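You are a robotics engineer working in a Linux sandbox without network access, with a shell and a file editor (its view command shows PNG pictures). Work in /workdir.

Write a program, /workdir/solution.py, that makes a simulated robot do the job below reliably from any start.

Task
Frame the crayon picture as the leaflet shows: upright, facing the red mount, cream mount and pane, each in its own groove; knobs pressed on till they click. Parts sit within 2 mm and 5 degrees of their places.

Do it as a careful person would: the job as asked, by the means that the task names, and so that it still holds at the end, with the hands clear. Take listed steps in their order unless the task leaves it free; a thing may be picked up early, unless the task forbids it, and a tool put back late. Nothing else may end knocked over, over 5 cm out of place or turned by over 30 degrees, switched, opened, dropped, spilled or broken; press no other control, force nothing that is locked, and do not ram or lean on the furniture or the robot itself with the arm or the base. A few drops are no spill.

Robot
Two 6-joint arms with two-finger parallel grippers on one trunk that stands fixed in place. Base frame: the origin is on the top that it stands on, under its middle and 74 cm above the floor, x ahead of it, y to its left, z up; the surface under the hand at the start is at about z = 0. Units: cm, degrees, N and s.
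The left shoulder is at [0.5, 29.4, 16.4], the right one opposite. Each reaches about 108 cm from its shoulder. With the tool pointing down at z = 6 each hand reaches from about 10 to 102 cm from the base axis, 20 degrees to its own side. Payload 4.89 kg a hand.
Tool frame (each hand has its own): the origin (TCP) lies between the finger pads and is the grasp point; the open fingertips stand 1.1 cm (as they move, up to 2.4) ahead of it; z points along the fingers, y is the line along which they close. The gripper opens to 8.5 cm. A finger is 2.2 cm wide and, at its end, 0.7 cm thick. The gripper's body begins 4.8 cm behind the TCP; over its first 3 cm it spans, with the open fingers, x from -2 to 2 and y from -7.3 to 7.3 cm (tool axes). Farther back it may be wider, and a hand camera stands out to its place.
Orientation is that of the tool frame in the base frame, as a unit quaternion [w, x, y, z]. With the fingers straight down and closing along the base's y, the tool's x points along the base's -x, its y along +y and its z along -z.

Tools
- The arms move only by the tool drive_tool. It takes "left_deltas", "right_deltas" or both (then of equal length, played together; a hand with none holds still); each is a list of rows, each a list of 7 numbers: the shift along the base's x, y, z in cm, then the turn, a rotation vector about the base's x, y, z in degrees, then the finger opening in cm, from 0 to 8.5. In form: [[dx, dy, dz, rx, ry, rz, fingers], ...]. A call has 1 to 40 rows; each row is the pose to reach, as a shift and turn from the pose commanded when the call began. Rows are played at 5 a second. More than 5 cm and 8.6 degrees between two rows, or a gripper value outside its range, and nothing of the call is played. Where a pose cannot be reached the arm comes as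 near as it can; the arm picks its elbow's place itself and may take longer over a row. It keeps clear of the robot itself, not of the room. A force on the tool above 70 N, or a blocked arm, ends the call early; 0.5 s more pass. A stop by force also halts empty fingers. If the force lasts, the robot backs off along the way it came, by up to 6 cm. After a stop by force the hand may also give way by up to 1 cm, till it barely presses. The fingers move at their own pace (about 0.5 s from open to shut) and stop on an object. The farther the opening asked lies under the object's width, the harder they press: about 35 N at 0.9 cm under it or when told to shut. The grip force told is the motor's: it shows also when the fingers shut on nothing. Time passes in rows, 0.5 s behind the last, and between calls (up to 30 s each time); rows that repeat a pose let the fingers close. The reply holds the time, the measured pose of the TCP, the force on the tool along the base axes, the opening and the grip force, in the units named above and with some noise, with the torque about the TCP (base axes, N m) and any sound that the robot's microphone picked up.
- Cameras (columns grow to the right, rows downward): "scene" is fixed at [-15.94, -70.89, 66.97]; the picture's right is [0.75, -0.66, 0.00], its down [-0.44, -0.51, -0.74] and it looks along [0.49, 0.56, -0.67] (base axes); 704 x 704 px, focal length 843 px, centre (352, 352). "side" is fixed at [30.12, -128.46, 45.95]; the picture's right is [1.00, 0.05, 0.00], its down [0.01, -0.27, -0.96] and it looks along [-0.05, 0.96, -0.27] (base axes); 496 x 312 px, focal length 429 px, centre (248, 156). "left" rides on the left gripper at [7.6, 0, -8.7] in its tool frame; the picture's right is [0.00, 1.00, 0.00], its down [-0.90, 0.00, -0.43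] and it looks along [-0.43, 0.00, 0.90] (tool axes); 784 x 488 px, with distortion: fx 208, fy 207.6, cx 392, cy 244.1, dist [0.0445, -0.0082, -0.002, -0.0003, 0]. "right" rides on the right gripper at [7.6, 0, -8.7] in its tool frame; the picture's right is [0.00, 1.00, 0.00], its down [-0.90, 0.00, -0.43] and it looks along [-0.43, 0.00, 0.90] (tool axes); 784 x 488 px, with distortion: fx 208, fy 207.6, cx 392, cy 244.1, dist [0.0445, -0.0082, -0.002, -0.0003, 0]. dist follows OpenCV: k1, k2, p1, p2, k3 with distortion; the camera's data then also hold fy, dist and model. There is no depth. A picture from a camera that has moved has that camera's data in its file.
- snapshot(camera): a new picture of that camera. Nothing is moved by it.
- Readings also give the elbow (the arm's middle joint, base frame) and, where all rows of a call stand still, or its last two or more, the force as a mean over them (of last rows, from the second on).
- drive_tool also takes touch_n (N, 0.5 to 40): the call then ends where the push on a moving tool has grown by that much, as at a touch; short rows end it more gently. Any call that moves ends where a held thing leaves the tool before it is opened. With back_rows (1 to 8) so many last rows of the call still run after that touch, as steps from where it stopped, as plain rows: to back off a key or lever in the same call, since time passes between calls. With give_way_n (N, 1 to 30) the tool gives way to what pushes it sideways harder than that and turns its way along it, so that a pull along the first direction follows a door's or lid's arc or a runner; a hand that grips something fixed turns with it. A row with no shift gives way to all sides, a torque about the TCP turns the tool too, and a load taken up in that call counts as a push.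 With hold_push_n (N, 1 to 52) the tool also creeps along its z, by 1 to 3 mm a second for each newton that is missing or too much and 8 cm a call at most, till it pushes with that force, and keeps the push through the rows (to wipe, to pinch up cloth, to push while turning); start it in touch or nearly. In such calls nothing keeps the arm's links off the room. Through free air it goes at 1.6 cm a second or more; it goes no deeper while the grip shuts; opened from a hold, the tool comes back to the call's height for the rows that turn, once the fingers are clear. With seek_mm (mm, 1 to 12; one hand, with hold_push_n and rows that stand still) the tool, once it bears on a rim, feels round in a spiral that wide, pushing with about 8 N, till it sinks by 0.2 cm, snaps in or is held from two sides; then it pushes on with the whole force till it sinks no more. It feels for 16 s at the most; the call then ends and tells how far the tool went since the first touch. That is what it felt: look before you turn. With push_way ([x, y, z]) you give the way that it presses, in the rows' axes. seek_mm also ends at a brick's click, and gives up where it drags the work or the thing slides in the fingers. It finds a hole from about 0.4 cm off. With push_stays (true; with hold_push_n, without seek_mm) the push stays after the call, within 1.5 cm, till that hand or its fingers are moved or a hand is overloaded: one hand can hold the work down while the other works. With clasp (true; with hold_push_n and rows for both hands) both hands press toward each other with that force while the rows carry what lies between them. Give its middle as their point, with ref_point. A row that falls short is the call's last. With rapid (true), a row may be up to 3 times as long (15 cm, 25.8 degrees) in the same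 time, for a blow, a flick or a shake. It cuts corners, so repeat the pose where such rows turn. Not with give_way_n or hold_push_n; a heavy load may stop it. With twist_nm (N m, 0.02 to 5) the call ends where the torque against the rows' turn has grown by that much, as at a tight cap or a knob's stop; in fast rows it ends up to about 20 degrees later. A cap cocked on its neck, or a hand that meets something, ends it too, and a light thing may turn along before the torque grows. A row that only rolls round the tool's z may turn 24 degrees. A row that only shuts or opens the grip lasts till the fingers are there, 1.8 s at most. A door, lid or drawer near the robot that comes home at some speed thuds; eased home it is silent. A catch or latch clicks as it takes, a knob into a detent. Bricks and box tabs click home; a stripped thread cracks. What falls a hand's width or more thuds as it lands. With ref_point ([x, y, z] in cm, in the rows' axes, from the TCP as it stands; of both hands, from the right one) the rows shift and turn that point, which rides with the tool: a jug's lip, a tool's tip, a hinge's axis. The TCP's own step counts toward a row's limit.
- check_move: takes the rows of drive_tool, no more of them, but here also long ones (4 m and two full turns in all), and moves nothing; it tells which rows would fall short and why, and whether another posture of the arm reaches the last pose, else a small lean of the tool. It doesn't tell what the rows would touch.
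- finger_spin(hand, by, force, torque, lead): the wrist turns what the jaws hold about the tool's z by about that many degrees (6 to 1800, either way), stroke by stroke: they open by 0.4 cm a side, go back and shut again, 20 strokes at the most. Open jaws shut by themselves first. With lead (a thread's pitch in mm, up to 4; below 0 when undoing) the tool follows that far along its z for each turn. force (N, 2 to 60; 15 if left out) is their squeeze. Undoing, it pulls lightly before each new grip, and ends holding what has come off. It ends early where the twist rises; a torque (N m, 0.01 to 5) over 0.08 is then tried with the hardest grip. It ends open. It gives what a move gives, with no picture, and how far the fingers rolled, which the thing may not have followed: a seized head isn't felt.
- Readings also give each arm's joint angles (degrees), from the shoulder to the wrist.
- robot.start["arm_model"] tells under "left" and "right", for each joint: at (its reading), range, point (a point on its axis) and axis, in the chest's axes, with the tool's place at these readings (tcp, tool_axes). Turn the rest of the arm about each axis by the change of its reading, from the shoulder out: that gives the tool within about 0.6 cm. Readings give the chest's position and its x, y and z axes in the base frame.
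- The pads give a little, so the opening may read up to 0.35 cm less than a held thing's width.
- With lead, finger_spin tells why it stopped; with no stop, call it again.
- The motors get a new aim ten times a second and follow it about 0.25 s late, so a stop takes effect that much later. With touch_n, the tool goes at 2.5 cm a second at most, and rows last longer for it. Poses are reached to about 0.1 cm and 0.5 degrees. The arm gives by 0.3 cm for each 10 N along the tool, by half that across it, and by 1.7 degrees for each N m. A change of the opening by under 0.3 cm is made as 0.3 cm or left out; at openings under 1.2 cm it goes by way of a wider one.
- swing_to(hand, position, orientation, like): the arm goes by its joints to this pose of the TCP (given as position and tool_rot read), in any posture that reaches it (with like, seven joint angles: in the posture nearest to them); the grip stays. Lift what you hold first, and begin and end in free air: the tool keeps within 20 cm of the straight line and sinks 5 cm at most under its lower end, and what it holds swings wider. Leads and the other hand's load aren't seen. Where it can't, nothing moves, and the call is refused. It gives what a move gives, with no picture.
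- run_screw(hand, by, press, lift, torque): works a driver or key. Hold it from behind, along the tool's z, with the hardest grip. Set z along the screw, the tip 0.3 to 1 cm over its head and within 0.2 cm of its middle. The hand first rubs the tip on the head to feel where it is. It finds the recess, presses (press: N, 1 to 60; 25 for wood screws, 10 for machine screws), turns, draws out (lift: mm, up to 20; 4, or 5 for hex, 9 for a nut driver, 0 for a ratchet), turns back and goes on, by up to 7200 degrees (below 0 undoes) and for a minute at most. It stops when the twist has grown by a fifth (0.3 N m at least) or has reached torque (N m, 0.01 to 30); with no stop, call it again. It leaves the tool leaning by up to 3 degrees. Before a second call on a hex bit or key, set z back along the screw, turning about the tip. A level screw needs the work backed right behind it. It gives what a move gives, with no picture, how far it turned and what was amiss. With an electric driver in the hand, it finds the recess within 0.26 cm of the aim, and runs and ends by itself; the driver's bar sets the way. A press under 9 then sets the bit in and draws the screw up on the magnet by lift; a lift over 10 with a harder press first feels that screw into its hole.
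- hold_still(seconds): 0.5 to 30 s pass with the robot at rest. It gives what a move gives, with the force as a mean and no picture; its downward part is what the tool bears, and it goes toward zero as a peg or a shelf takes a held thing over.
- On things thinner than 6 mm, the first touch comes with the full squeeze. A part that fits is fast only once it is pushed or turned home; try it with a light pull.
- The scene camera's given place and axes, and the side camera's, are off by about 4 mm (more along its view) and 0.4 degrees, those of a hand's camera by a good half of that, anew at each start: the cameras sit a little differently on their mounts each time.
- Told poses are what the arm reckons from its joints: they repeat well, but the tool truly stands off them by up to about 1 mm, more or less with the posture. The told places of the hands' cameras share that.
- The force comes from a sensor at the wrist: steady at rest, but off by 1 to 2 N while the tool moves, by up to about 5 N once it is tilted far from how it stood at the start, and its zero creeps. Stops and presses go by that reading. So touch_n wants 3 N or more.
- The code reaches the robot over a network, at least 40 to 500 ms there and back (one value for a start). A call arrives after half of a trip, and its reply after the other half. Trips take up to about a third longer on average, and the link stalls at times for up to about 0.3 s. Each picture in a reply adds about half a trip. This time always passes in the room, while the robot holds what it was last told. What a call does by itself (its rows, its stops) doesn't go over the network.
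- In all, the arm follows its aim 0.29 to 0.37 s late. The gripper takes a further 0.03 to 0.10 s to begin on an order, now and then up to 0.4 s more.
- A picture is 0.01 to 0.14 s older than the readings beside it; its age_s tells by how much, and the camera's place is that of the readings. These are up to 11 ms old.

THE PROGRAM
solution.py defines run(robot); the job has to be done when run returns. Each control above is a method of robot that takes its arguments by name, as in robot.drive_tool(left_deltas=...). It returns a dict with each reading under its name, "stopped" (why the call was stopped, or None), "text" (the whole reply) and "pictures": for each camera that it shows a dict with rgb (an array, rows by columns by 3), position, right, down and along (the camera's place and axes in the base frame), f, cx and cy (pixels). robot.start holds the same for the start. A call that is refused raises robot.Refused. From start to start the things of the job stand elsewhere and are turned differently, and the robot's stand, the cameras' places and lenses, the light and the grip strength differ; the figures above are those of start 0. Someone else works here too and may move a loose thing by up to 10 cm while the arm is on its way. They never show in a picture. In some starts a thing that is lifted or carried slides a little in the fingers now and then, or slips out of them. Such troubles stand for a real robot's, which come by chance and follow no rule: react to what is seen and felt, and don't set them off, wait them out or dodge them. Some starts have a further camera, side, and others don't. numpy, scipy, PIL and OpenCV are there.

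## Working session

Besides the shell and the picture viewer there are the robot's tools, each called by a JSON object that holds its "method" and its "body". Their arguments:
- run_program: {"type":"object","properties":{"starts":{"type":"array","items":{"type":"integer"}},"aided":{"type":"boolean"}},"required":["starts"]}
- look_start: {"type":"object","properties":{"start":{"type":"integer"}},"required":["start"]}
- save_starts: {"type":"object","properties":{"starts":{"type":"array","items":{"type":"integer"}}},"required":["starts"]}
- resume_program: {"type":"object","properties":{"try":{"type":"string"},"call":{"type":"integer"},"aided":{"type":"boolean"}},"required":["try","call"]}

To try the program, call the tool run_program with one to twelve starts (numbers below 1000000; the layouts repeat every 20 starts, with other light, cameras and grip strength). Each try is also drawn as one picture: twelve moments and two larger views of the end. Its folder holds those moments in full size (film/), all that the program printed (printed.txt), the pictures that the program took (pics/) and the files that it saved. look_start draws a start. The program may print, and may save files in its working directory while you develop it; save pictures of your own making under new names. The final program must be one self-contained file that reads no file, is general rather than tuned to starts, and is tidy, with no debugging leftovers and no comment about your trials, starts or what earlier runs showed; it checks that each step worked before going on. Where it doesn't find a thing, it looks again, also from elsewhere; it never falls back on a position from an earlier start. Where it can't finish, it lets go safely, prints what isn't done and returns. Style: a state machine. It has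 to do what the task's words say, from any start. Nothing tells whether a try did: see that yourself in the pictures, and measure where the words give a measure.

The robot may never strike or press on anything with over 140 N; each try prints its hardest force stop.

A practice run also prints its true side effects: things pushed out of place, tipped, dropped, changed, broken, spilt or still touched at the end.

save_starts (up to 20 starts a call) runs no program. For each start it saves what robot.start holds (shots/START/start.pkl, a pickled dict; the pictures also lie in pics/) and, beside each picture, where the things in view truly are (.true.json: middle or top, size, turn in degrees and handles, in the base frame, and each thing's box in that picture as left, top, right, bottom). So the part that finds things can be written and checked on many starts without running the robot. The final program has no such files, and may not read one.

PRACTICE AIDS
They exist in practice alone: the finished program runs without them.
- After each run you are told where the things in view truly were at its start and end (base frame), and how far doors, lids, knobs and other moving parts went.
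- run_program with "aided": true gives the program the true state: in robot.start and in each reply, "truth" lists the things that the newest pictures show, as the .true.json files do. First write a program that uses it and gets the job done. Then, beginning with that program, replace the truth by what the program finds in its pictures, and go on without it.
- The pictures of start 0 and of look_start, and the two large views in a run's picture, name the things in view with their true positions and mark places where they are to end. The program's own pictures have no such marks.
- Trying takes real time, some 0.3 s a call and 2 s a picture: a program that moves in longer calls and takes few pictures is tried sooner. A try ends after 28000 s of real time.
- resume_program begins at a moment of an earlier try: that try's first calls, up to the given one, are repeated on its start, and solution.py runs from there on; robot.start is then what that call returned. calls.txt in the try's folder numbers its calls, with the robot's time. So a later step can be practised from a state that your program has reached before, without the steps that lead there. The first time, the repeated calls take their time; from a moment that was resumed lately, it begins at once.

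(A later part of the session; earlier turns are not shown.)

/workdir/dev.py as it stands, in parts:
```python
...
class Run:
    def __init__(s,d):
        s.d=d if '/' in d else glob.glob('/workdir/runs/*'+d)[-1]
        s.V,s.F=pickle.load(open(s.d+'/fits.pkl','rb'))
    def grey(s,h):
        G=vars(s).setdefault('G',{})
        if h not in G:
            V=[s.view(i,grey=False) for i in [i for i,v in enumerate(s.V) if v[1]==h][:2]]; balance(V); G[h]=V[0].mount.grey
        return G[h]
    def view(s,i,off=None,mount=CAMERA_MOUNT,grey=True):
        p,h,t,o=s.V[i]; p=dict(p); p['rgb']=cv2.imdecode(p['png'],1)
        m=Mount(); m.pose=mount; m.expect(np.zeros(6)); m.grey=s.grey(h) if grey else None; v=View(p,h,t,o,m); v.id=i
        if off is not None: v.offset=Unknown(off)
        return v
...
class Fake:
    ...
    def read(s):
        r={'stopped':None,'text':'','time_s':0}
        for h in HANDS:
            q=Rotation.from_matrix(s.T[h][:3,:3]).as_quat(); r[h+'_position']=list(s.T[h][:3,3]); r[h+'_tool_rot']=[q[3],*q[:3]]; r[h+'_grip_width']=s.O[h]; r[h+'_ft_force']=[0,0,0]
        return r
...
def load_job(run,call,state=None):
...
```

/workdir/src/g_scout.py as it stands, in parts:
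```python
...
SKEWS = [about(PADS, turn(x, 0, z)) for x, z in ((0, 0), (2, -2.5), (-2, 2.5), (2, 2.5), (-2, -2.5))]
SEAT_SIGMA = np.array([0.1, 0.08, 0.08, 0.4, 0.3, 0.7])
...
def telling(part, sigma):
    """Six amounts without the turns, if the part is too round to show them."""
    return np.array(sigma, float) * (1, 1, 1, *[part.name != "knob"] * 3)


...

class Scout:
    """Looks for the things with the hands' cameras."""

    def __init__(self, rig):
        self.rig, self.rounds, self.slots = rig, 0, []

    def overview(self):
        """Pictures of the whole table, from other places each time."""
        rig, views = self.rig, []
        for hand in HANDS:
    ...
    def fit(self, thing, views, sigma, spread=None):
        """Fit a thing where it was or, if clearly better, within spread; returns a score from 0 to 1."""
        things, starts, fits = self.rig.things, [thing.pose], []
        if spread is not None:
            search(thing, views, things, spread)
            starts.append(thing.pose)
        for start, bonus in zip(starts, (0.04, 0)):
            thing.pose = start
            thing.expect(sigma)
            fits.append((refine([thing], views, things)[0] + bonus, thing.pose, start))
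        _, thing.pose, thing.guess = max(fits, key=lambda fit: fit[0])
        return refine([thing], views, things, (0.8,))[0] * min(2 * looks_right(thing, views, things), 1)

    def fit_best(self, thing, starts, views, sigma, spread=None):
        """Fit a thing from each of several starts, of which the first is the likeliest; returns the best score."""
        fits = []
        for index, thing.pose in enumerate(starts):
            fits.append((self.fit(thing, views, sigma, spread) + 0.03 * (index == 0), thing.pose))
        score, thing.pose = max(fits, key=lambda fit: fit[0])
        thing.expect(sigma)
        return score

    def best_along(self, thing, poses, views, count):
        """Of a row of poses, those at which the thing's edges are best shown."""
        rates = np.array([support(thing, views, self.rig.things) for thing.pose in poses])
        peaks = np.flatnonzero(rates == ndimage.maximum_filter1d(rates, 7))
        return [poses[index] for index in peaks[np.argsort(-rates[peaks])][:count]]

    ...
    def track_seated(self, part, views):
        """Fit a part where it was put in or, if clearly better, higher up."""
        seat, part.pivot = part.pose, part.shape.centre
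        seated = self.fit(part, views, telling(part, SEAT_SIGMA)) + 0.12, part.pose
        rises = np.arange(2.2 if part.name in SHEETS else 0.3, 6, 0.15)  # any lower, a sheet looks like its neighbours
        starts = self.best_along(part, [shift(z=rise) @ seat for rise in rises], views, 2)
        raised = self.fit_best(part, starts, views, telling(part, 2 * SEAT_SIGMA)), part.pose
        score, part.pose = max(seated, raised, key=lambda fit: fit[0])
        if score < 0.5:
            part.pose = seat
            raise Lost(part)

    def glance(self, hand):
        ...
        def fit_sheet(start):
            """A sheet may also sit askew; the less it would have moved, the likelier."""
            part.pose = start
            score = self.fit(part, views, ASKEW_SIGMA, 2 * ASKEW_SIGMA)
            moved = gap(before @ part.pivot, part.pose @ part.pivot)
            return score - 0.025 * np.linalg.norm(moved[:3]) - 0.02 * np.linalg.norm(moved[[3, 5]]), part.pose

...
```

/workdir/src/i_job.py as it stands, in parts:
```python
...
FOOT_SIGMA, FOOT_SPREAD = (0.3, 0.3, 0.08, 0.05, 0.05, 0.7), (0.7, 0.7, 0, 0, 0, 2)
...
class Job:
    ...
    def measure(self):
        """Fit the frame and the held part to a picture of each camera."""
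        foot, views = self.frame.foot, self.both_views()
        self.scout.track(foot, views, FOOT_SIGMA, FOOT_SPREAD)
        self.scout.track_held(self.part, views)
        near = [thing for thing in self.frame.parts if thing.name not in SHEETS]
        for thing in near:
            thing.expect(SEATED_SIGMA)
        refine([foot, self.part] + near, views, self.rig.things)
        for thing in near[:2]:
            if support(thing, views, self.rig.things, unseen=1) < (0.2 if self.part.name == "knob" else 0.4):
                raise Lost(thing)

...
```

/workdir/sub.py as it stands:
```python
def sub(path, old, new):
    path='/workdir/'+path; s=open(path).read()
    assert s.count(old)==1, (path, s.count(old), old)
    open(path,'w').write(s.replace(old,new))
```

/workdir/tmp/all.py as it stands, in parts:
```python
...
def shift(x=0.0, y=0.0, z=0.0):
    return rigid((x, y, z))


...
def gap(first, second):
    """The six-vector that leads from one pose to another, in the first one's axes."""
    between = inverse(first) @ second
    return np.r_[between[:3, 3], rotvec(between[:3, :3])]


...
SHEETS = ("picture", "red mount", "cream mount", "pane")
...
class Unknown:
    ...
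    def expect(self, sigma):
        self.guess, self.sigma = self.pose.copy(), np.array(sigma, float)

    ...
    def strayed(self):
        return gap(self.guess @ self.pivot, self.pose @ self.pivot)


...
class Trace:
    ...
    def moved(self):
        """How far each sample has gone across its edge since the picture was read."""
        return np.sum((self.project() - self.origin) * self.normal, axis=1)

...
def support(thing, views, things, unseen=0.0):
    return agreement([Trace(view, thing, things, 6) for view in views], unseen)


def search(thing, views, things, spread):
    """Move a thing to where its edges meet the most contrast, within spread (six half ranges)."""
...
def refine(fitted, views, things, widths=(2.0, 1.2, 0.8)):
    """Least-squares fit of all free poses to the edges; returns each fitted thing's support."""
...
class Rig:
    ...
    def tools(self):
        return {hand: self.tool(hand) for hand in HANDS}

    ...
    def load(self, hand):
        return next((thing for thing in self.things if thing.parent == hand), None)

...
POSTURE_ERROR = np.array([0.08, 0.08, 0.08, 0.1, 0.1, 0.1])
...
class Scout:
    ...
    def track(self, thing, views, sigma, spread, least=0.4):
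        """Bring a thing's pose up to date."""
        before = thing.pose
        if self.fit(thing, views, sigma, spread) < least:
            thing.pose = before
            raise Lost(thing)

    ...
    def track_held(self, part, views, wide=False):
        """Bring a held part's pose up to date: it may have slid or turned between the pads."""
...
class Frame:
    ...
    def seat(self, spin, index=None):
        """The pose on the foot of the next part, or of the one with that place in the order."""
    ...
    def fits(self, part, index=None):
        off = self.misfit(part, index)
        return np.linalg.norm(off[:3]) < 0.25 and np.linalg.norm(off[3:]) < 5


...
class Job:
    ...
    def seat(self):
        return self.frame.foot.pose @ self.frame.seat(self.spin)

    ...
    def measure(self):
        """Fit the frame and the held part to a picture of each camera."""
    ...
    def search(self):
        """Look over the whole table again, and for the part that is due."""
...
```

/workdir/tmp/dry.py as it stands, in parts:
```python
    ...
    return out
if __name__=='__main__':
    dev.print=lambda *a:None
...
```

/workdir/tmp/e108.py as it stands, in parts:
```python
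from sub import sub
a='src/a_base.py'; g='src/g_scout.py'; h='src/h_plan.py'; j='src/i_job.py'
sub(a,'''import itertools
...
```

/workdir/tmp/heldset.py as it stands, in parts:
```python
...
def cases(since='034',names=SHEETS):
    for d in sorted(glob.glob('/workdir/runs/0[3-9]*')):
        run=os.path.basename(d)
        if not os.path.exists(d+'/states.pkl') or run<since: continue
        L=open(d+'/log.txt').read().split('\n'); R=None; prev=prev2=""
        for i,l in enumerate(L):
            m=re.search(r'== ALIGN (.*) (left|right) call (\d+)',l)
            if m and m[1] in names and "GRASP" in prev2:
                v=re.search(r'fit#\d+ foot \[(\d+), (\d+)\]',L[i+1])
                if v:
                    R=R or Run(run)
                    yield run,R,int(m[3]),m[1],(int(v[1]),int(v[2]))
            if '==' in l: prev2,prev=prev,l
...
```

```bash
cd /workdir && sed -n 267,390p src/g_scout.py; cat devsrc/log.py
```

```text
    def relocate(self, views):
        """Find the foot, the boards and the leaflet again, wherever they have been moved."""
        top = TopView(views)
        for thing in self.rig.things:
            if thing.name in ("foot", "board", "leaflet"):
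                before, yaws = thing.pose, yaw_of(thing.pose) + np.arange(-60, 61, 3)
                starts = [pose for pose in top.candidates(thing.shape, yaws, 6) if within(before, pose, 18, 90)]
                if self.fit_best(thing, [before] + starts, views, LEVEL + 3 * TURNED, LEVEL + 4 * TURNED) < 0.35:
                    thing.pose = before
                    raise Lost(thing)

    def look_around(self, points, distance, count):
        """Slanting pictures of some points from several sides."""
        centre = np.mean(points, axis=0)
        hand = "left" if centre[1] > 0 else "right"
        views, bearings = [], np.radians(50 * self.rounds + np.arange(count) * 360 / count)
        for bearing in bearings:
            views += self.look_at(hand, points, [(np.cos(bearing), np.sin(bearing), 1.2)], distance)
        return views

    def close_views(self, part):
        corners = part.shape.corners
        return self.look_around(carry(part.pose, corners), 11 + 0.6 * np.ptp(corners, axis=0).max(), 3)

    def found_seated(self, part, seat, views):
        """Whether pictures from afar, and then close ones, show a part at its seat."""
        before = part.world()
        part.pose, part.parent, part.pivot = seat, None, part.shape.centre
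        if self.fit(part, views, SEAT_SIGMA) > 0.55 and self.fit(part, self.close_views(part), SEAT_SIGMA) > 0.66:
            return True
        part.pose = before
        return False

    def find(self, part, views, likely):
        """Find a part however it lies; likely lists poses where it may well be."""
        shape, known = part.shape, [thing for thing in self.rig.things if thing is not part] + self.slots
        near = carry(part.world() @ shape.centre, (0, 0, 0)) * (1, 1, 0)
        views = views + self.look_around(near + grid((-7, 7), (-7, 7), 4), 27, 3)
        poses = np.concatenate([likely, resting_poses(shape, near, 150000)])
        guesses = hunt(shape, [Evidence(view, known) for view in views], poses, shape.centre, FREE_STRIDE, 5)
        before = part.world()
        part.parent, part.pivot = None, shape.centre
        fits = [(self.fit_best(part, [guess], views, FREE_SIGMA), part.pose) for guess in guesses + likely]
        twins = [thing.world() @ thing.shape.centre for thing in known if alike(thing, part)]

        def possible(pose):
            apart = all(np.linalg.norm((pose @ shape.centre - twin)[:3, 3]) > 0.45 for twin in twins)
            return apart and carry(pose, shape.corners)[:, 2].min() > -1.2

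        closer = [(0.5, before)]
        for _, part.pose in sorted((fit for fit in fits if possible(fit[1])), key=lambda fit: -fit[0])[:2]:
            closer.append((self.look_closely(part, known) * possible(part.pose), part.pose))
            if closer[-1][0] > 0.62:
                break
        part.pose = max(closer, key=lambda fit: fit[0])[1]
        if part.pose is before:
            raise Lost(part)

    def look_closely(self, part, known):
        """Fit a part in all six ways to close pictures, and tell which way round it is; returns the score."""
        shape, views = part.shape, self.close_views(part)
        if len(views) < 2:
            return 0.0
        if part.name == "knob":
            centre = rigid(carry(part.pose @ shape.centre, (0, 0, 0)))
            turns = [turn(), turn(x=180)] + [turn(z=yaw) @ turn(x=90) for yaw in range(0, 360, 30)]
            return self.fit_best(part, [centre @ way @ inverse(shape.centre) for way in turns], views,
                                 (0.3, 0.3, 0.3, 8, 8, 0), (0.5, 0.5, 0.5, 0, 0, 0))
        steps = np.random.default_rng(5).normal(0, 1, (6000, 6)) * FREE_STRIDE
        guesses = hunt(shape, [Evidence(view, known) for view in views], part.pose @ about(shape.centre, nudges(steps)),
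                       shape.centre, FREE_STRIDE / 2, 3)
        self.fit_best(part, [part.pose] + guesses, views, FREE_SIGMA, FREE_STRIDE * 0.6)
        if part.name == "post":
            self.fit_best(part, [part.pose] + rolls(part), views, FREE_SIGMA, (1.3, 1.3, 2, 0, 0, 0))
            return self.fit_best(part, flips(part), views, FREE_SIGMA, (0.3, 0.3, 3, 0, 0, 0))
        if part.name == "picture":
            part.pose = max(flips(part), key=lambda pose: sky(Thing("picture", pose), views))
        else:
            part.pose = max(flips(part), key=lambda pose: pose[2, 2])
        return self.fit(part, views, FREE_SIGMA)

    def track_held(self, part, views, wide=False):
        """Bring a held part's pose up to date: it may have slid or turned between the pads."""
        things, tool, opening = self.rig.things, views[0].tools[part.parent], views[0].openings[part.parent]
        before = part.pose = part.pose if part.name in SHEETS and not wide else between_pads(part)
        part.pivot = inverse(before) @ PADS
        sigma = telling(part, HELD_SIGMA)
        if part.name == "post" and opening < 1.2:
            sigma[[1, 5]] = 0.3, 4

        def held(poses):
            return [pose for pose in poses if pinched(part.shape, pose, opening)]

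        def fit_sheet(start):
            """A sheet may also sit askew; the less it would have moved, the likelier."""
            part.pose = start
            score = self.fit(part, views, ASKEW_SIGMA, 2 * ASKEW_SIGMA)
            moved = gap(before @ part.pivot, part.pose @ part.pivot)
            return score - 0.025 * np.linalg.norm(moved[:3]) - 0.02 * np.linalg.norm(moved[[3, 5]]), part.pose

        def fit(starts):
            if part.name in SHEETS:
                fits = [fit_sheet(skew @ start) for start in [before] + starts for skew in SKEWS]
                score, part.pose = max(fits, key=lambda fit: fit[0])
                part.expect(ASKEW_SIGMA)
                refine([part], views, things)
            else:
                score = self.fit_best(part, starts, views, sigma, 2 * sigma * SLIDES)
            return score * len(held([part.pose]))

        slides = [shift(*tool[2, :3] * (-depth, 0, -depth)) @ before for depth in np.arange(0, 6, 0.12)]
        score = fit(self.best_along(part, held(slides) or [before], views, 2))
        if score < 0.55 and part.name != "knob" or wide:
            spread = (2, 0, 2, 0, 25, 0) if wide else (1, 0, 1.5, 0, 8, 0)
            guesses = tool @ before @ about(part.pivot, nudges(np.random.default_rng(6).normal(0, spread, (6000, 6))))
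            evidence = [Evidence(view, [thing for thing in things if thing is not part]) for view in views]
            guesses = inverse(tool) @ hunt(part.shape, evidence, guesses, part.pivot, FREE_STRIDE * SLIDES / 2, 3)
            score = fit([part.pose] + held(guesses))
        if score < 0.42:
            part.pose = before
            raise Lost(part)
import pickle, time as _time, copy as _copy, traceback as _tb
np.set_printoptions(precision=2,suppress=True,linewidth=200)
_L=open('log.txt','w'); _VIEWS=[]; _FITS=[]; _JOB=[None]
def _log(*a):
    t=_JOB[0].rig.reading['time_s'] if _JOB[0] else 0
    print('%6.1f'%t,*a,file=_L,flush=True)
def _six(p): return np.r_[p[:3,3],rotvec(p[:3,:3])]
def _wrap(cls,name,after=None,before=None):
    f=getattr(cls,name)
    def g(self,*a,**k):
        b=before(self,*a,**k) if before else None
        r=f(self,*a,**k)
        if after: after(self,r,b,*a,**k)
        return r
    setattr(cls,name,g)
import io as _io
_STATES=[]
class _P(pickle.Pickler):
    def persistent_id(s,o):
        if isinstance(o,type) and globals().get(o.__name__) is o and o is not Rotation: return ('c',o.__name__)
        if isinstance(o,Shape): return ('s',[k for k,v in SHAPES.items() if v is o][0])
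        if type(o).__name__=='_Count': return ('r',0)
def _dump(job):
    r,t=job.rig.reading,job.trouble; job.rig.reading={k:v for k,v in r.items() if k not in('pictures','truth')}; job.trouble=None
    b=_io.BytesIO(); _P(b).dump(job); job.rig.reading,job.trouble=r,t; return b.getvalue()
def _load(data,robot):
    class U(pickle.Unpickler):
        def persistent_load(s,p): return globals()[p[1]] if p[0]=='c' else SHAPES[p[1]] if p[0]=='s' else robot
    return U(_io.BytesIO(data)).load()
def _state(name):
    f=getattr(Job,name)
    def g(self):
        _STATES.append((_N[0],name,_dump(self)))
        _log('==',name.upper(),self.part.name if self.part else '',self.hand or '','call',_N[0],'cpu %.0f'%_time.process_time())
        try: return f(self)
        except Trouble as e: _log('!! TROUBLE',e); raise
    setattr(Job,name,g)
for _s in State:
    if _s.name!='DONE': _state(_s.name.lower())
def _truth(rig,p):
    w={'red mount':'red','cream mount':'cream','picture':'crayon'}.get(p.name,p.name)
    return [(t['centre'],t['yaw'],t['tilt']) for t in _TRUTH.values() if w in t['name']]
_TRUTH={}
def _looked(self,v,b,hand):
    v.id=len(_VIEWS); v.call=_N[0]
    _VIEWS.append(({'png':cv2.imencode('.png',v.rgb.astype(np.uint8))[1],'f':v.focal[0],'fy':v.focal[1],'cx':v.centre[0]+.5,'cy':v.centre[1]+.5,'dist':v.dist},hand,v.tools,v.openings))
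_wrap(Rig,'look',_looked)
def _snap(views,things,fitted):
    al=list(things)+[t for t in fitted if t not in things]
    for t in list(al):
        if isinstance(t.parent,Thing) and t.parent not in al: al.append(t.parent)
    return dict(views=[(v.id,v.offset.pose.copy(),v.mount.pose.copy()) for v in views],
        things=[(t.name,t.pose.copy(),al.index(t.parent) if isinstance(t.parent,Thing) else t.parent,t.pivot.copy()) for t in al],fitted=[al.index(t) for t in fitted])
_refine=refine; _QUIET=[False]
def refine(fitted,views,things,*a,**k):
    before=[t.pose.copy() for t in fitted]
    r=_refine(fitted,views,things,*a,**k)
    if things and not _QUIET[0]:
        _FITS.append(_snap(views,things,fitted))
        if len(fitted)>1: _log('  joint#%d'%(len(_FITS)-1),[v.id for v in views],' | '.join('%s %.2f %s'%(t.name,s,gap(b@t.pivot,t.pose@t.pivot)) for t,s,b in zip(fitted,r,before)),'off',_six(views[-1].offset.pose))
    return r
def _fitted(self,r,b,thing,views,*a,**k):
    if self.rig.things: _log('  fit#%d'%(len(_FITS)-1),thing.name,[v.id for v in views],'%.2f'%r,'moved',gap(b@thing.pivot,thing.pose@thing.pivot))
_wrap(Scout,'fit',_fitted,lambda self,t,*a,**k:t.pose.copy())
def _drove(self,r,b,hand,poses,grip=None,**o):
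    tx=self.reading['text']; snd=[l for l in tx.split('\n') if 'sound' in l.lower() or 'microph' in l.lower() or 'heard' in l.lower()]
    if o or r or snd or len(poses)==3 and grip is not None:
        j=_JOB[0]; h='rel %s'%gap(j.tool_over_seat(0)@j.part.pose,self.tool(hand)@j.part.pose) if j.part is not None and j.part.parent==hand else 'miss %s'%gap(poses[-1],self.tool(hand))
        _log('  drive',hand,o,h,'F',np.array(self.reading[hand+'_ft_force']),'open %.2f'%self.opening(hand),'STOP '+str(r)[:90] if r else '',snd or '')
_wrap(Rig,'drive',_drove)
_wrap(Rig,'resting_force',lambda s,r,b,h:_log('  rest',r))
_wrap(Job,'plan',lambda s,r,b:s.part and _log('  plan',s.hand,s.part.name,*(('grasp',split_pose(s.move.grasp.pose),'open',s.move.opening,'direct',s.move.direct) if r is State.APPROACH else ('entry',split_pose(s.move.entry()),'dip %.0f'%s.move.dip,s.move.reach,s.move.length) if r is State.SCOOP else (s.move[-1],))))
_wrap(Scout,'find',lambda s,r,b,p,*a:_log('  FOUND',p.name,(p.world()@p.shape.centre)[:3,3],'z axis',p.world()[:3,2],'y axis',p.world()[:3,1],_truth(s.rig,p)))
_wrap(Frame,'fits',lambda s,r,b,p,*a:_log('  misfit',p.name,s.misfit(p,*a)))
_wrap(Scout,'calibrate',lambda s,r,b,h,f:_log('  mount',h,gap(CAMERA_MOUNT,s.rig.mounts[h].pose),'foot',_six(f.pose)))
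_wrap(Scout,'survey',lambda s,r,b:_log('  found',[(t.name,_six(t.pose)[[0,1,5]].round(1).tolist()) for t in s.rig.things[:4]]))
_wrap(Scout,'name_sheets',lambda s,r,b,sh:_log('  sheets',[(t.name,_six(t.pose)[[0,1,5]].round(1).tolist()) for t in sh]))
_N=[0]
class _Count:
    def __init__(s,r): s.r=r; s.start=r.start; s.Refused=r.Refused; s.T=open('texts.txt','w')
    def __getattr__(s,n):
        f=getattr(s.r,n)
        def g(**k):
            _N[0]+=1; o=f(**k)
            if o.get('truth'):
                for nm in {t['name'] for t in o['truth']}:
                    for i,t in enumerate([t for t in o['truth'] if t['name']==nm]): _TRUTH[nm,i]=t
            if n!='snapshot': print(_N[0],n,{a:b for a,b in k.items() if 'deltas' not in a},o['text'],file=s.T,flush=True)
            return o
        return g
RESUME=None
def run(robot):
    robot=_Count(robot)
    if RESUME:
        import base64
        _N[0]=RESUME[0]; job=_load(base64.b64decode(RESUME[2]),robot)
        for k,v in vars(Job(robot)).items(): vars(job).setdefault(k,v)
        vars(job.planner).setdefault("tried",[])
        for m in job.rig.mounts.values(): vars(m).setdefault("grey",np.array([4.82,4.86,4.87]))
        job.rig.reading=robot.start; first=[getattr(State,RESUME[1].upper())]; sv=Job.survey
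        Job.survey=lambda s: first.pop() if first else sv(s)
    else: job=Job(robot)
    _JOB[0]=job
    try: job.run()
    except Exception: _log(_tb.format_exc()); raise
    finally:
        pickle.dump((_VIEWS,_FITS),open('fits.pkl','wb')); pickle.dump(_STATES,open('states.pkl','wb'))
        print('mounted',len(job.frame.parts) if job.frame else 0,'clicks',job.rig.clicks)
```

```bash
cd /workdir && cp -r src tmp/src_2200 && cat > tmp/tm.py <<'EOF'
import sys,re
from dev import *
def cases(run):
    d=glob.glob('/workdir/runs/*'+run)[-1]; L=open(d+'/log.txt').read().split('\n'); out=[]
    for i,l in enumerate(L):
        m=re.search(r'== ALIGN (.*) (left|right) call (\d+)',l)
        if m:
            for l2 in L[i+1:i+4]:
                v=re.search(r'fit#\d+ [\w ]+ \[(\d+), (\d+)\]',l2)
                if v: out.append((m.group(1),int(m.group(3)),int(v.group(1)),int(v.group(2)))); break
    return out
def setup(R,run,case):
    name,call,a,b=case
    job=load_job(run,call,'align')
    V=[R.view(i,grey=False) for i in (a,b)]
    for v in V: v.mount=job.rig.mounts[v.hand]
    V[1].offset.expect(2*POSTURE_ERROR)
    job.both_views=lambda: V
    return job,V
def report(job,V):
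    T=job.rig.things; foot=job.frame.foot; near=[t for t in job.frame.parts if t.name=='post']
    s=[[support(t,[v],T,unseen=np.nan) for v in V] for t in [foot,job.part]+near]
    rel=gap(job.frame.foot.pose@job.frame.seat(job.spin),V[0].tools[job.hand]@job.part.pose)
    return np.array(s),rel
if __name__=='__main__':
    tag=sys.argv[1]; kinds=sys.argv[2].split(','); res={}
    for run in sys.argv[3:]:
        R=Run(run)
        for case in cases(run):
            if kinds!=['all'] and case[0] not in kinds: continue
            job,V=setup(R,run,case)
            try: job.measure(); s,rel=report(job,V)
            except Trouble as e: s,rel=None,str(e)
            res[run,case]=(s,rel,V[1].offset.strayed())
    pickle.dump(res,open(f'/workdir/tmp/tm_{tag}.pkl','wb'))
EOF
ls runs | grep -E "^(039|046|048)" | tr '\n' ' ' > tmp/runlist; cat tmp/runlist; time ./py tmp/tm.py old rail $(cat tmp/runlist); cat py
```

```text
039_start300 039_start301 039_start302 039_start303 039_start304 039_start305 039_start306 039_start307 046_start303 046_start304 046_start308 046_start309 046_start310 046_start311 046_start312 046_start313 048_start314 048_start315 048_start316 048_start317 048_start318 048_start319 048_start421 048_start442 #!/bin/bash
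PYTHONPATH=/workdir:$PYTHONPATH exec python3 "$@"Traceback (most recent call last):
  File "/workdir/tmp/tm.py", line 32, in <module>
    try: job.measure(); s,rel=report(job,V)
         ~~~~~~~~~~~^^
  File "/workdir/tmp/all.py", line 2201, in measure
    self.scout.track(foot, views, FOOT_SIGMA, FOOT_SPREAD)
    ~~~~~~~~~~~~~~~~^^^^^^^^^^^^^^^^^^^^^^^^^^^^^^^^^^^^^^
  File "/workdir/tmp/all.py", line 1381, in track
    if self.fit(thing, views, sigma, spread) < least:
       ~~~~~~~~^^^^^^^^^^^^^^^^^^^^^^^^^^^^^
  File "/workdir/tmp/all.py", line 1361, in fit
    return refine([thing], views, things, (0.8,))[0] * min(2 * looks_right(thing, views, things), 1)
                                                               ~~~~~~~~~~~^^^^^^^^^^^^^^^^^^^^^^
  File "/workdir/tmp/all.py", line 643, in looks_right
    shares = [colour_share(cue, thing, points, views, things)
              ~~~~~~~~~~~~^^^^^^^^^^^^^^^^^^^^^^^^^^^^^^^^^^^
  File "/workdir/tmp/all.py", line 637, in colour_share
    values += list(sample(colours(view)[colour], pixels)[clear])
                          ~~~~~~~^^^^^^
  File "/workdir/tmp/all.py", line 612, in colours
    bare = of_hue(table_tones(view), view.mount.grey, 0.05)
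                                     ^^^^^^^^^^^^^^^
AttributeError: 'Unknown' object has no attribute 'grey'

real	0m2.025s
user	0m1.420s
sys	0m0.773s
```

```bash
cd /workdir && python3 - <<'EOF'
s=open('tmp/tm.py').read()
s=s.replace("    for v in V: v.mount=job.rig.mounts[v.hand]\n","    for v in V:\n        v.mount=job.rig.mounts[v.hand]\n        if getattr(v.mount,'grey',None) is None: v.mount.grey=R.grey(v.hand)\n")
open('tmp/tm.py','w').write(s)
EOF
cat > tmp/tmshow.py <<'EOF'
import sys,pickle,numpy as np
np.set_printoptions(precision=2,suppress=True,linewidth=220)
D=[pickle.load(open(f'/workdir/tmp/tm_{t}.pkl','rb')) for t in sys.argv[2:]]; thr=float(sys.argv[1])
def f(x): return str(x).replace('\n','').replace('  ',' ').replace('-0. ','0 ').replace('0. ','0 ').replace('[ ','[').replace('nan','-')
for k in D[0]:
    R=[d[k] for d in D]
    if any(r[0] is None for r in R) or max(np.abs((r[1]-R[0][1])*[1,1,0.5,.2,.2,.2]).max() for r in R)>=thr:
        print(k)
        for r in R: print('   ',f(r[0]),f(r[1]),f(r[2][:3]))
for d,t in zip(D,sys.argv[2:]):
    ok=[r for r in d.values() if r[0] is not None]
    print(t,len(ok),'of',len(d),'foot',np.nanmean([r[0][0] for r in ok],0),'part',np.nanmean([r[0][1] for r in ok],0),'posts',np.nanmean(np.vstack([r[0][2:] for r in ok]),0))
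EOF
time ./py tmp/tm.py old rail $(cat tmp/runlist); ./py tmp/tmshow.py 0 old
```

```text
('039_start300', ('rail', 232, 64, 65))
    [[0.67 0.83] [0.83 0.72] [0.82 0.69] [- 0.6 ]] [0.09 -3.96 5.22 0.58 -0.11 0.24] [-0.05 0.04 -0.03]
('039_start301', ('rail', 230, 64, 65))
    [[0.53 0.89] [0.75 0.26] [- 0.73] [0.86 0.79]] [-0.04 -4.01 4.84 0.06 0.85 -0.49] [0.16 0  -0.06]
('039_start302', ('rail', 215, 62, 63))
    [[0.5 0.85] [0.74 0.79] [0.8 0.85] [- 0.85]] [-0.02 -3.97 4.79 0.05 -0.16 -0.22] [-0.07 -0.05 -0.05]
('039_start305', ('rail', 332, 103, 104))
    [[0.64 0.86] [0.84 0.73] [0.83 0.79] [- 0.85]] [-0.03 -4.  5.21 0.64 0.21 -0.09] [0.04 0  0.04]
('039_start305', ('rail', 360, 113, 114))
    [[0.72 0.86] [0.84 0.73] [0.81 0.75] [- 0.85]] [0.03 -3.92 5.31 0.21 0.21 0.04] [0.06 0.01 0.04]
('039_start305', ('rail', 389, 123, 124))
    [[0.68 0.85] [0.84 0.74] [0.84 0.78] [- 0.85]] [0.07 -3.99 5.42 -0.11 0.49 0.08] [0.04 -0.02 0.02]
('039_start305', ('rail', 418, 133, 134))
    [[0.69 0.86] [0.84 0.72] [0.82 0.76] [- 0.85]] [0.07 -4.01 5.34 0.21 0.06 -0.45] [0.04 -0.02 0.02]
('039_start305', ('rail', 480, 152, 153))
    [[0.83 0.85] [0.82 0.72] [0.71 0.85] [- 0.71]] [-0.04 -4.1  5.32 -0.36 -1.67 0.51] [0.1 -0.06 0.03]
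('039_start306', ('rail', 224, 62, 63))
    [[0.76 0.88] [0.72 0.79] [0.73 0.69] [- 0.88]] [0  -4.04 5.13 -0.48 -0.62 0.47] [-0.13 0.08 -0.03]
('039_start307', ('rail', 236, 65, 66))
    [[0.69 0.83] [0.79 0.77] [- 0.73] [0.61 0.76]] [-0.05 -3.94 5.37 -0.12 0.11 0.17] [-0.06 -0.01 0.05]
('046_start304', ('rail', 241, 66, 67))
    [[0.74 0.86] [0.82 0.79] [0.81 0.74] [- 0.72]] [0.02 -4.02 5.17 0.31 -0.15 -0.35] [0.02 0.06 0 ]
('046_start308', ('rail', 220, 62, 63))
    [[0.81 0.16] [0.74 0.42] [0.88 0.36] [- 0.53]] [0.06 -3.93 5.08 -0.07 0.47 -0.52] [-0.59 -0.12 -0.03]
('046_start309', ('rail', 220, 62, 63))
    [[0.81 0.8 ] [0.8 0.69] [0.83 0.71] [- 0.63]] [-0.04 -3.97 5.39 -0.37 0.24 -0.2 ] [-0.05 0  0.06]
('046_start310', ('rail', 226, 62, 63))
    [[0.65 0.87] [0.82 0.31] [- 0.67] [0.9 0.76]] [-0.15 -4.03 4.86 0.45 1.03 0.19] [0.18 0.07 -0.16]
('046_start311', ('rail', 220, 62, 63))
    [[0.77 0.91] [0.77 0.86] [- 0.77] [0.87 0.74]] [0.06 -4.16 5.26 0.27 0.85 -0.11] [-0.06 -0.05 0.04]
('046_start312', ('rail', 235, 64, 65))
    [[0.9 0.88] [0.77 0.77] [0.81 0.71] [- 0.8 ]] [-0.04 -4.05 5.26 0.63 0.35 0.24] [0.03 0.04 -0.04]
('046_start313', ('rail', 235, 62, 63))
    [[0.79 0.84] [0.72 0.83] [0.78 -] [- 0.81]] [-0.07 -3.91 5.13 -0.09 -0.55 0.05] [-0.06 0.06 -0.21]
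('048_start314', ('rail', 271, 76, 77))
    [[0.7 0.87] [0.77 0.81] [0.78 0.83] [- 0.88]] [0.06 -4.16 5.05 -0.56 0.51 -0.04] [-0.02 -0.08 0.1 ]
('048_start315', ('rail', 229, 64, 65))
    [[0.87 0.84] [0.79 0.26] [0.87 0.74] [- 0.77]] [-0.14 -3.95 4.98 0.04 0.03 0.11] [0.18 -0.06 -0.12]
('048_start316', ('rail', 232, 62, 63))
    [[0.87 0.89] [0.84 0.82] [0.87 0.74] [- 0.85]] [-0.04 -3.98 5.3 -0.64 0.15 -0.09] [-0.02 -0.05 -0.04]
('048_start317', ('rail', 236, 62, 63))
    [[0.56 0.86] [0.75 0.79] [0.79 0.74] [- 0.78]] [-0.02 -4.12 5.26 0.3 -0.33 -0.21] [0.03 0.05 0.01]
('048_start318', ('rail', 222, 62, 63))
    [[0.9 0.77] [0.78 0.28] [0.33 0.69] [- 0.85]] [-0.33 -3.77 4.96 0.26 0.17 0.26] [0.05 -0.38 -0.03]
('048_start318', ('rail', 284, 81, 82))
    [[0.76 0.84] [0.83 0.61] [0.46 0.7 ] [- 0.81]] [0.4 -3.79 5.34 -0.01 -0.65 -0.4 ] [-0.02 0.06 -0.08]
('048_start319', ('rail', 226, 64, 65))
    [[0.76 0.84] [0.81 0.74] [0.83 0.83] [- 0.68]] [-0.05 -4.  5.3 -0.04 0.32 -0.22] [0.03 -0.01 -0.1 ]
('048_start421', ('rail', 234, 66, 67))
    [[0.9 0.85] [0.77 0.49] [- 0.73] [0.52 0.77]] [-0.04 -3.7  5.43 0  0.11 -0.48] [0  0.07 0.24]
('048_start421', ('rail', 244, 69, 70))
    [[0.93 0.81] [0.77 0.21] [- 0.61] [0.57 0.69]] [-0.06 -3.84 4.85 -0.24 0.28 0.24] [0.38 0.13 0.06]
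('048_start421', ('rail', 257, 72, 73))
    [[0.93 0.84] [0.78 0.49] [- 0.71] [0.5 0.78]] [0.12 -4.04 5.59 0.26 0.04 -0.12] [0.07 0.1 0.25]
('048_start421', ('rail', 272, 77, 78))
    [[0.92 0.8 ] [0.8 0.24] [- 0.62] [0.53 0.6 ]] [0.01 -3.79 5.05 -0.16 0.36 0.24] [0.48 0.22 -0.04]
('048_start421', ('rail', 286, 80, 81))
    [[0.92 0.85] [0.78 0.49] [- 0.71] [0.48 0.76]] [0.07 -4.14 5.53 0.21 -0.73 -0.38] [0.02 0.08 0.23]
('048_start421', ('rail', 297, 83, 84))
    [[0.92 0.69] [0.72 0.22] [- 0.58] [0.55 0.57]] [-0.05 -3.9  4.85 0.44 0.18 0.22] [0.48 0.09 -0.19]
('048_start421', ('rail', 310, 86, 87))
    [[0.91 0.84] [0.38 0.52] [- 0.72] [0.49 0.78]] [0.55 -3.94 5.53 -0.33 0.04 0.18] [0.16 0.12 0.29]
('048_start421', ('rail', 383, 109, 110))
    [[0.71 0.84] [0.68 0.27] [- 0.69] [0.83 0.77]] [0  -4.1  4.69 0.01 -1.81 0 ] [0.07 -0.17 -0.26]
('048_start442', ('rail', 229, 62, 63))
    [[0.44 0.87] [0.78 0.81] [0.83 0.79] [- 0.88]] [0  -4.05 5.27 -0.07 -0.42 -0.34] [-0.07 -0.11 -0.05]
old 33 of 33 foot [0.76 0.82] part [0.77 0.6 ] posts [0.73 0.74]
real	0m55.361s
user	0m54.487s
sys	0m7.875s
```

```bash
cd /workdir && cat > tmp/e901.py <<'EOF'
from sub import sub
sub('src/g_scout.py', '''class Scout:
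''', '''def best_start(thing, starts, views, fit):
    """Fit a thing from each start, the cameras too, and keep the best outcome; fit takes the start's index."""
    unknowns = [thing] + [view.offset for view in views]
    cameras, outcomes = [view.offset.pose for view in views], []
    for index, start in enumerate(starts):
        for unknown, pose in zip(unknowns, [start] + cameras):
            unknown.pose = pose
        outcomes.append((fit(index), thing.guess, [unknown.pose for unknown in unknowns]))
    score, thing.guess, poses = max(outcomes, key=lambda outcome: outcome[0])
    for unknown, pose in zip(unknowns, poses):
        unknown.pose = pose
    return score


class Scout:
''')
sub('src/g_scout.py', '''        things, starts, fits = self.rig.things, [thing.pose], []
        if spread is not None:
            search(thing, views, things, spread)
            starts.append(thing.pose)
        for start, bonus in zip(starts, (0.04, 0)):
            thing.pose = start
            thing.expect(sigma)
            fits.append((refine([thing], views, things)[0] + bonus, thing.pose, start))
        _, thing.pose, thing.guess = max(fits, key=lambda fit: fit[0])
        return''', '''        things, starts = self.rig.things, [thing.pose]
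        if spread is not None:
            search(thing, views, things, spread)
            starts.append(thing.pose)

        def fit(index):
            thing.expect(sigma)
            return refine([thing], views, things)[0] + 0.04 * (index == 0)

        best_start(thing, starts, views, fit)
        return''')
sub('src/g_scout.py', '''        fits = []
        for index, thing.pose in enumerate(starts):
            fits.append((self.fit(thing, views, sigma, spread) + 0.03 * (index == 0), thing.pose))
        score, thing.pose = max(fits, key=lambda fit: fit[0])
''', '''        score = best_start(thing, starts, views, lambda i: self.fit(thing, views, sigma, spread) + 0.03 * (i == 0))
''')
sub('src/g_scout.py', '''        seated = self.fit(part, views, telling(part, SEAT_SIGMA)) + 0.12, part.pose
        rises = np.arange(2.2 if part.name in SHEETS else 0.3, 6, 0.15)  # any lower, a sheet looks like its neighbours
        starts = self.best_along(part, [shift(z=rise) @ seat for rise in rises], views, 2)
        raised = self.fit_best(part, starts, views, telling(part, 2 * SEAT_SIGMA)), part.pose
        score, part.pose = max(seated, raised, key=lambda fit: fit[0])
        if score < 0.5:
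''', '''        rises = np.arange(2.2 if part.name in SHEETS else 0.3, 6, 0.15)  # any lower, a sheet looks like its neighbours
        starts = [seat] + self.best_along(part, [shift(z=rise) @ seat for rise in rises], views, 2)

        def fit(raised):
            return self.fit(part, views, telling(part, (2 if raised else 1) * SEAT_SIGMA)) + (0 if raised else 0.1)

        if best_start(part, starts, views, fit) < 0.48:
''')
sub('src/g_scout.py', '''        def fit_sheet(start):
            """A sheet may also sit askew; the less it would have moved, the likelier."""
            part.pose = start
''', '''        def fit_sheet(_):
            """A sheet may also sit askew; the less it would have moved, the likelier."""
''')
sub('src/g_scout.py', ''' - 0.02 * np.linalg.norm(moved[[3, 5]]), part.pose
''', ''' - 0.02 * np.linalg.norm(moved[[3, 5]])
''')
sub('src/g_scout.py', '''                fits = [fit_sheet(skew @ start) for start in [before] + starts for skew in SKEWS]
                score, part.pose = max(fits, key=lambda fit: fit[0])
''', '''                starts = [skew @ start for start in [before] + starts for skew in SKEWS]
                score = best_start(part, starts, views, fit_sheet)
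''')
EOF
./py tmp/e901.py && time ./py tmp/tm.py b rail $(cat tmp/runlist); ./py tmp/tmshow.py 0.05 old b
```

```text
('039_start301', ('rail', 230, 64, 65))
    [[0.53 0.89] [0.75 0.26] [- 0.73] [0.86 0.79]] [-0.04 -4.01 4.84 0.06 0.85 -0.49] [0.16 0  -0.06]
    [[0.52 0.88] [0.75 0.74] [- 0.74] [0.83 0.8 ]] [0.01 -4.07 5.23 0.1 -0.11 -0.47] [-0.04 -0.09 0.01]
('046_start308', ('rail', 220, 62, 63))
    [[0.81 0.16] [0.74 0.42] [0.88 0.36] [- 0.53]] [0.06 -3.93 5.08 -0.07 0.47 -0.52] [-0.59 -0.12 -0.03]
    [[0.8 0.91] [0.73 0.82] [0.88 0.77] [- 0.7 ]] [0.1 -3.91 5.25 -0.04 -0.26 -0.43] [0.01 -0.05 0 ]
('046_start310', ('rail', 226, 62, 63))
    [[0.65 0.87] [0.82 0.31] [- 0.67] [0.9 0.76]] [-0.15 -4.03 4.86 0.45 1.03 0.19] [0.18 0.07 -0.16]
    [[0.67 0.9 ] [0.8 0.82] [- 0.87] [0.9 0.76]] [-0.09 -4.08 5.2  0.67 0.01 0.27] [-0.08 -0.03 0.03]
('048_start315', ('rail', 229, 64, 65))
    [[0.87 0.84] [0.79 0.26] [0.87 0.74] [- 0.77]] [-0.14 -3.95 4.98 0.04 0.03 0.11] [0.18 -0.06 -0.12]
    [[0.86 0.84] [0.77 0.73] [0.88 0.73] [- 0.77]] [-0.07 -4.01 5.3  0.17 0.11 -0.14] [-0.02 0.02 -0.02]
('048_start318', ('rail', 222, 62, 63))
    [[0.9 0.77] [0.78 0.28] [0.33 0.69] [- 0.85]] [-0.33 -3.77 4.96 0.26 0.17 0.26] [0.05 -0.38 -0.03]
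    [[0.9 0.78] [0.77 0.68] [0.33 0.7 ] [- 0.85]] [-0.22 -3.86 5.39 0.21 -0.1  0.24] [-0.14 -0.09 0.2 ]
('048_start421', ('rail', 244, 69, 70))
    [[0.93 0.81] [0.77 0.21] [- 0.61] [0.57 0.69]] [-0.06 -3.84 4.85 -0.24 0.28 0.24] [0.38 0.13 0.06]
    [[0.92 0.84] [0.78 0.47] [- 0.71] [0.55 0.78]] [0.02 -3.95 5.23 0.01 0.11 0.31] [0  0.06 0.28]
('048_start421', ('rail', 272, 77, 78))
    [[0.92 0.8 ] [0.8 0.24] [- 0.62] [0.53 0.6 ]] [0.01 -3.79 5.05 -0.16 0.36 0.24] [0.48 0.22 -0.04]
    [[0.92 0.85] [0.8 0.44] [- 0.71] [0.51 0.75]] [0.08 -3.91 5.45 0.03 -0.25 0.11] [0.05 0.12 0.29]
('048_start421', ('rail', 297, 83, 84))
    [[0.92 0.69] [0.72 0.22] [- 0.58] [0.55 0.57]] [-0.05 -3.9  4.85 0.44 0.18 0.22] [0.48 0.09 -0.19]
    [[0.93 0.85] [0.62 0.51] [- 0.73] [0.54 0.79]] [-0.06 -4.01 5.17 -0.42 0.24 -0.14] [-0.02 -0.03 0.2 ]
('048_start421', ('rail', 310, 86, 87))
    [[0.91 0.84] [0.38 0.52] [- 0.72] [0.49 0.78]] [0.55 -3.94 5.53 -0.33 0.04 0.18] [0.16 0.12 0.29]
    [[0.91 0.85] [0.39 0.52] [- 0.72] [0.49 0.78]] [0.49 -3.95 5.53 -0.44 0.08 0.15] [0.15 0.12 0.3 ]
('048_start421', ('rail', 383, 109, 110))
    [[0.71 0.84] [0.68 0.27] [- 0.69] [0.83 0.77]] [0  -4.1  4.69 0.01 -1.81 0 ] [0.07 -0.17 -0.26]
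    [[0.73 0.85] [0.76 0.78] [- 0.71] [0.83 0.78]] [-0.14 -4.04 5.25 0.12 -1.34 -0.14] [-0.02 0.01 -0.12]
old 33 of 33 foot [0.76 0.82] part [0.77 0.6 ] posts [0.73 0.74]
b 33 of 33 foot [0.76 0.86] part [0.77 0.7 ] posts [0.72 0.77]
real	0m52.697s
user	0m52.918s
sys	0m6.877s
```

```bash
cd /workdir && cat > tmp/e902.py <<'EOF'
from sub import sub
sub('src/i_job.py', '''        self.scout.track(foot, views, FOOT_SIGMA, FOOT_SPREAD)
        self.scout.track_held(self.part, views)
''', '''        self.scout.track_held(self.part, views)
        offset = views[1].offset  # the held part has just shown how the other camera stands to the holding hand
        sigma, offset.sigma = offset.sigma, np.zeros(6)
        self.scout.track(foot, views, FOOT_SIGMA, FOOT_SPREAD)
        offset.sigma = sigma
''')
EOF
./py tmp/e902.py && time ./py tmp/tm.py c rail $(cat tmp/runlist); ./py tmp/tmshow.py 0.05 b c
```

```text
('039_start302', ('rail', 215, 62, 63))
    [[0.5 0.85] [0.74 0.79] [0.8 0.85] [- 0.85]] [-0.02 -3.97 4.79 0.08 -0.17 -0.21] [-0.07 -0.06 -0.05]
    [[0.53 0.85] [0.73 0.79] [0.79 0.87] [- 0.85]] [0.03 -3.87 4.75 0.18 0.07 0.33] [0  -0.11 -0.1 ]
('039_start306', ('rail', 224, 62, 63))
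    [[0.76 0.88] [0.72 0.8 ] [0.73 0.69] [- 0.88]] [0  -4.05 5.13 -0.48 -0.61 0.47] [-0.13 0.09 -0.03]
    [[0.84 0.88] [0.72 0.79] [0.45 0.69] [- 0.88]] [-0.07 -3.71 5.06 -0.4 -0.28 -0.24] [-0.09 0.14 -0.18]
('048_start314', ('rail', 271, 76, 77))
    [[0.7 0.87] [0.76 0.81] [0.78 0.83] [- 0.88]] [0.06 -4.16 5.05 -0.55 0.5 -0.04] [-0.02 -0.08 0.1 ]
    [[0.86 0.87] [0.78 0.71] [0.48 0.82] [- 0.88]] [0.04 -3.83 4.92 -0.36 0.65 0.04] [0  -0.17 -0.07]
('048_start318', ('rail', 222, 62, 63))
    [[0.9 0.78] [0.77 0.68] [0.33 0.7 ] [- 0.85]] [-0.22 -3.86 5.39 0.21 -0.1  0.24] [-0.14 -0.09 0.2 ]
    [[0.58 0.79] [0.77 0.84] [0.78 0.7 ] [- 0.86]] [-0.05 -4.16 5.26 0.16 0.12 -0.04] [-0.05 0.07 -0.06]
('048_start318', ('rail', 284, 81, 82))
    [[0.76 0.84] [0.83 0.62] [0.46 0.7 ] [- 0.81]] [0.4 -3.79 5.34 -0.01 -0.65 -0.4 ] [-0.02 0.05 -0.08]
    [[0.76 0.84] [0.83 0.69] [0.84 0.68] [- 0.82]] [0.61 -3.77 5.33 0.05 -0.5 -0.32] [-0.05 -0.02 -0.12]
('048_start421', ('rail', 234, 66, 67))
    [[0.9 0.85] [0.78 0.5 ] [- 0.73] [0.52 0.77]] [-0.04 -3.7  5.43 -0.01 0.1 -0.49] [0  0.07 0.24]
    [[0.6 0.87] [0.76 0.73] [- 0.73] [0.86 0.79]] [-0.03 -4.17 5.23 -0.05 0.09 -0.35] [-0.14 -0.14 0.03]
('048_start421', ('rail', 244, 69, 70))
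    [[0.92 0.84] [0.78 0.47] [- 0.71] [0.55 0.78]] [0.02 -3.95 5.23 0.01 0.11 0.31] [0  0.06 0.28]
    [[0.86 0.85] [0.78 0.72] [- 0.71] [0.87 0.77]] [0.04 -4.31 5.08 -0.07 0.13 0.63] [-0.04 -0.15 0 ]
('048_start421', ('rail', 257, 72, 73))
    [[0.93 0.84] [0.78 0.49] [- 0.71] [0.5 0.78]] [0.12 -4.04 5.59 0.25 0.03 -0.12] [0.07 0.1 0.25]
    [[0.87 0.85] [0.79 0.72] [- 0.71] [0.88 0.79]] [0.11 -4.42 5.44 0.12 0.07 0.1 ] [0.03 -0.12 -0.03]
('048_start421', ('rail', 272, 77, 78))
    [[0.92 0.85] [0.8 0.44] [- 0.71] [0.51 0.75]] [0.08 -3.91 5.45 0.03 -0.25 0.11] [0.05 0.12 0.29]
    [[0.84 0.85] [0.81 0.7 ] [- 0.7 ] [0.88 0.75]] [0.09 -4.31 5.3 -0.11 -0.18 0.41] [0  -0.13 -0.02]
('048_start421', ('rail', 286, 80, 81))
    [[0.92 0.85] [0.78 0.48] [- 0.72] [0.48 0.77]] [0.06 -4.14 5.53 0.21 -0.72 -0.39] [0.02 0.08 0.23]
    [[0.87 0.85] [0.79 0.71] [- 0.72] [0.86 0.77]] [0.05 -4.53 5.38 0.09 -0.66 -0.22] [-0.01 -0.13 -0.05]
('048_start421', ('rail', 297, 83, 84))
    [[0.93 0.85] [0.62 0.51] [- 0.73] [0.54 0.79]] [-0.06 -4.01 5.17 -0.42 0.24 -0.14] [-0.02 -0.03 0.2 ]
    [[0.89 0.86] [0.77 0.71] [- 0.73] [0.89 0.78]] [-0.01 -4.32 5.02 0.26 -0.04 0.44] [0  -0.18 -0.06]
('048_start421', ('rail', 310, 86, 87))
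    [[0.91 0.85] [0.39 0.52] [- 0.72] [0.49 0.78]] [0.49 -3.95 5.53 -0.44 0.08 0.15] [0.15 0.12 0.3 ]
    [[0.74 0.86] [0.44 0.6 ] [- 0.72] [0.37 0.79]] [0.9 -4.26 5.43 -0.9  0.2 -0.18] [-0.01 0.11 -0.11]
('048_start442', ('rail', 229, 62, 63))
    [[0.44 0.87] [0.79 0.8 ] [0.83 0.79] [- 0.88]] [0  -4.05 5.27 -0.06 -0.42 -0.34] [-0.07 -0.11 -0.05]
    [[0.8 0.87] [0.79 0.78] [0.5 0.8 ] [- 0.87]] [0  -3.73 5.17 0.19 -0.25 -0.34] [-0.02 -0.13 -0.22]
b 33 of 33 foot [0.76 0.86] part [0.77 0.7 ] posts [0.72 0.77]
c 33 of 33 foot [0.75 0.86] part [0.78 0.75] posts [0.78 0.77]
real	0m50.342s
user	0m48.208s
sys	0m8.995s
```

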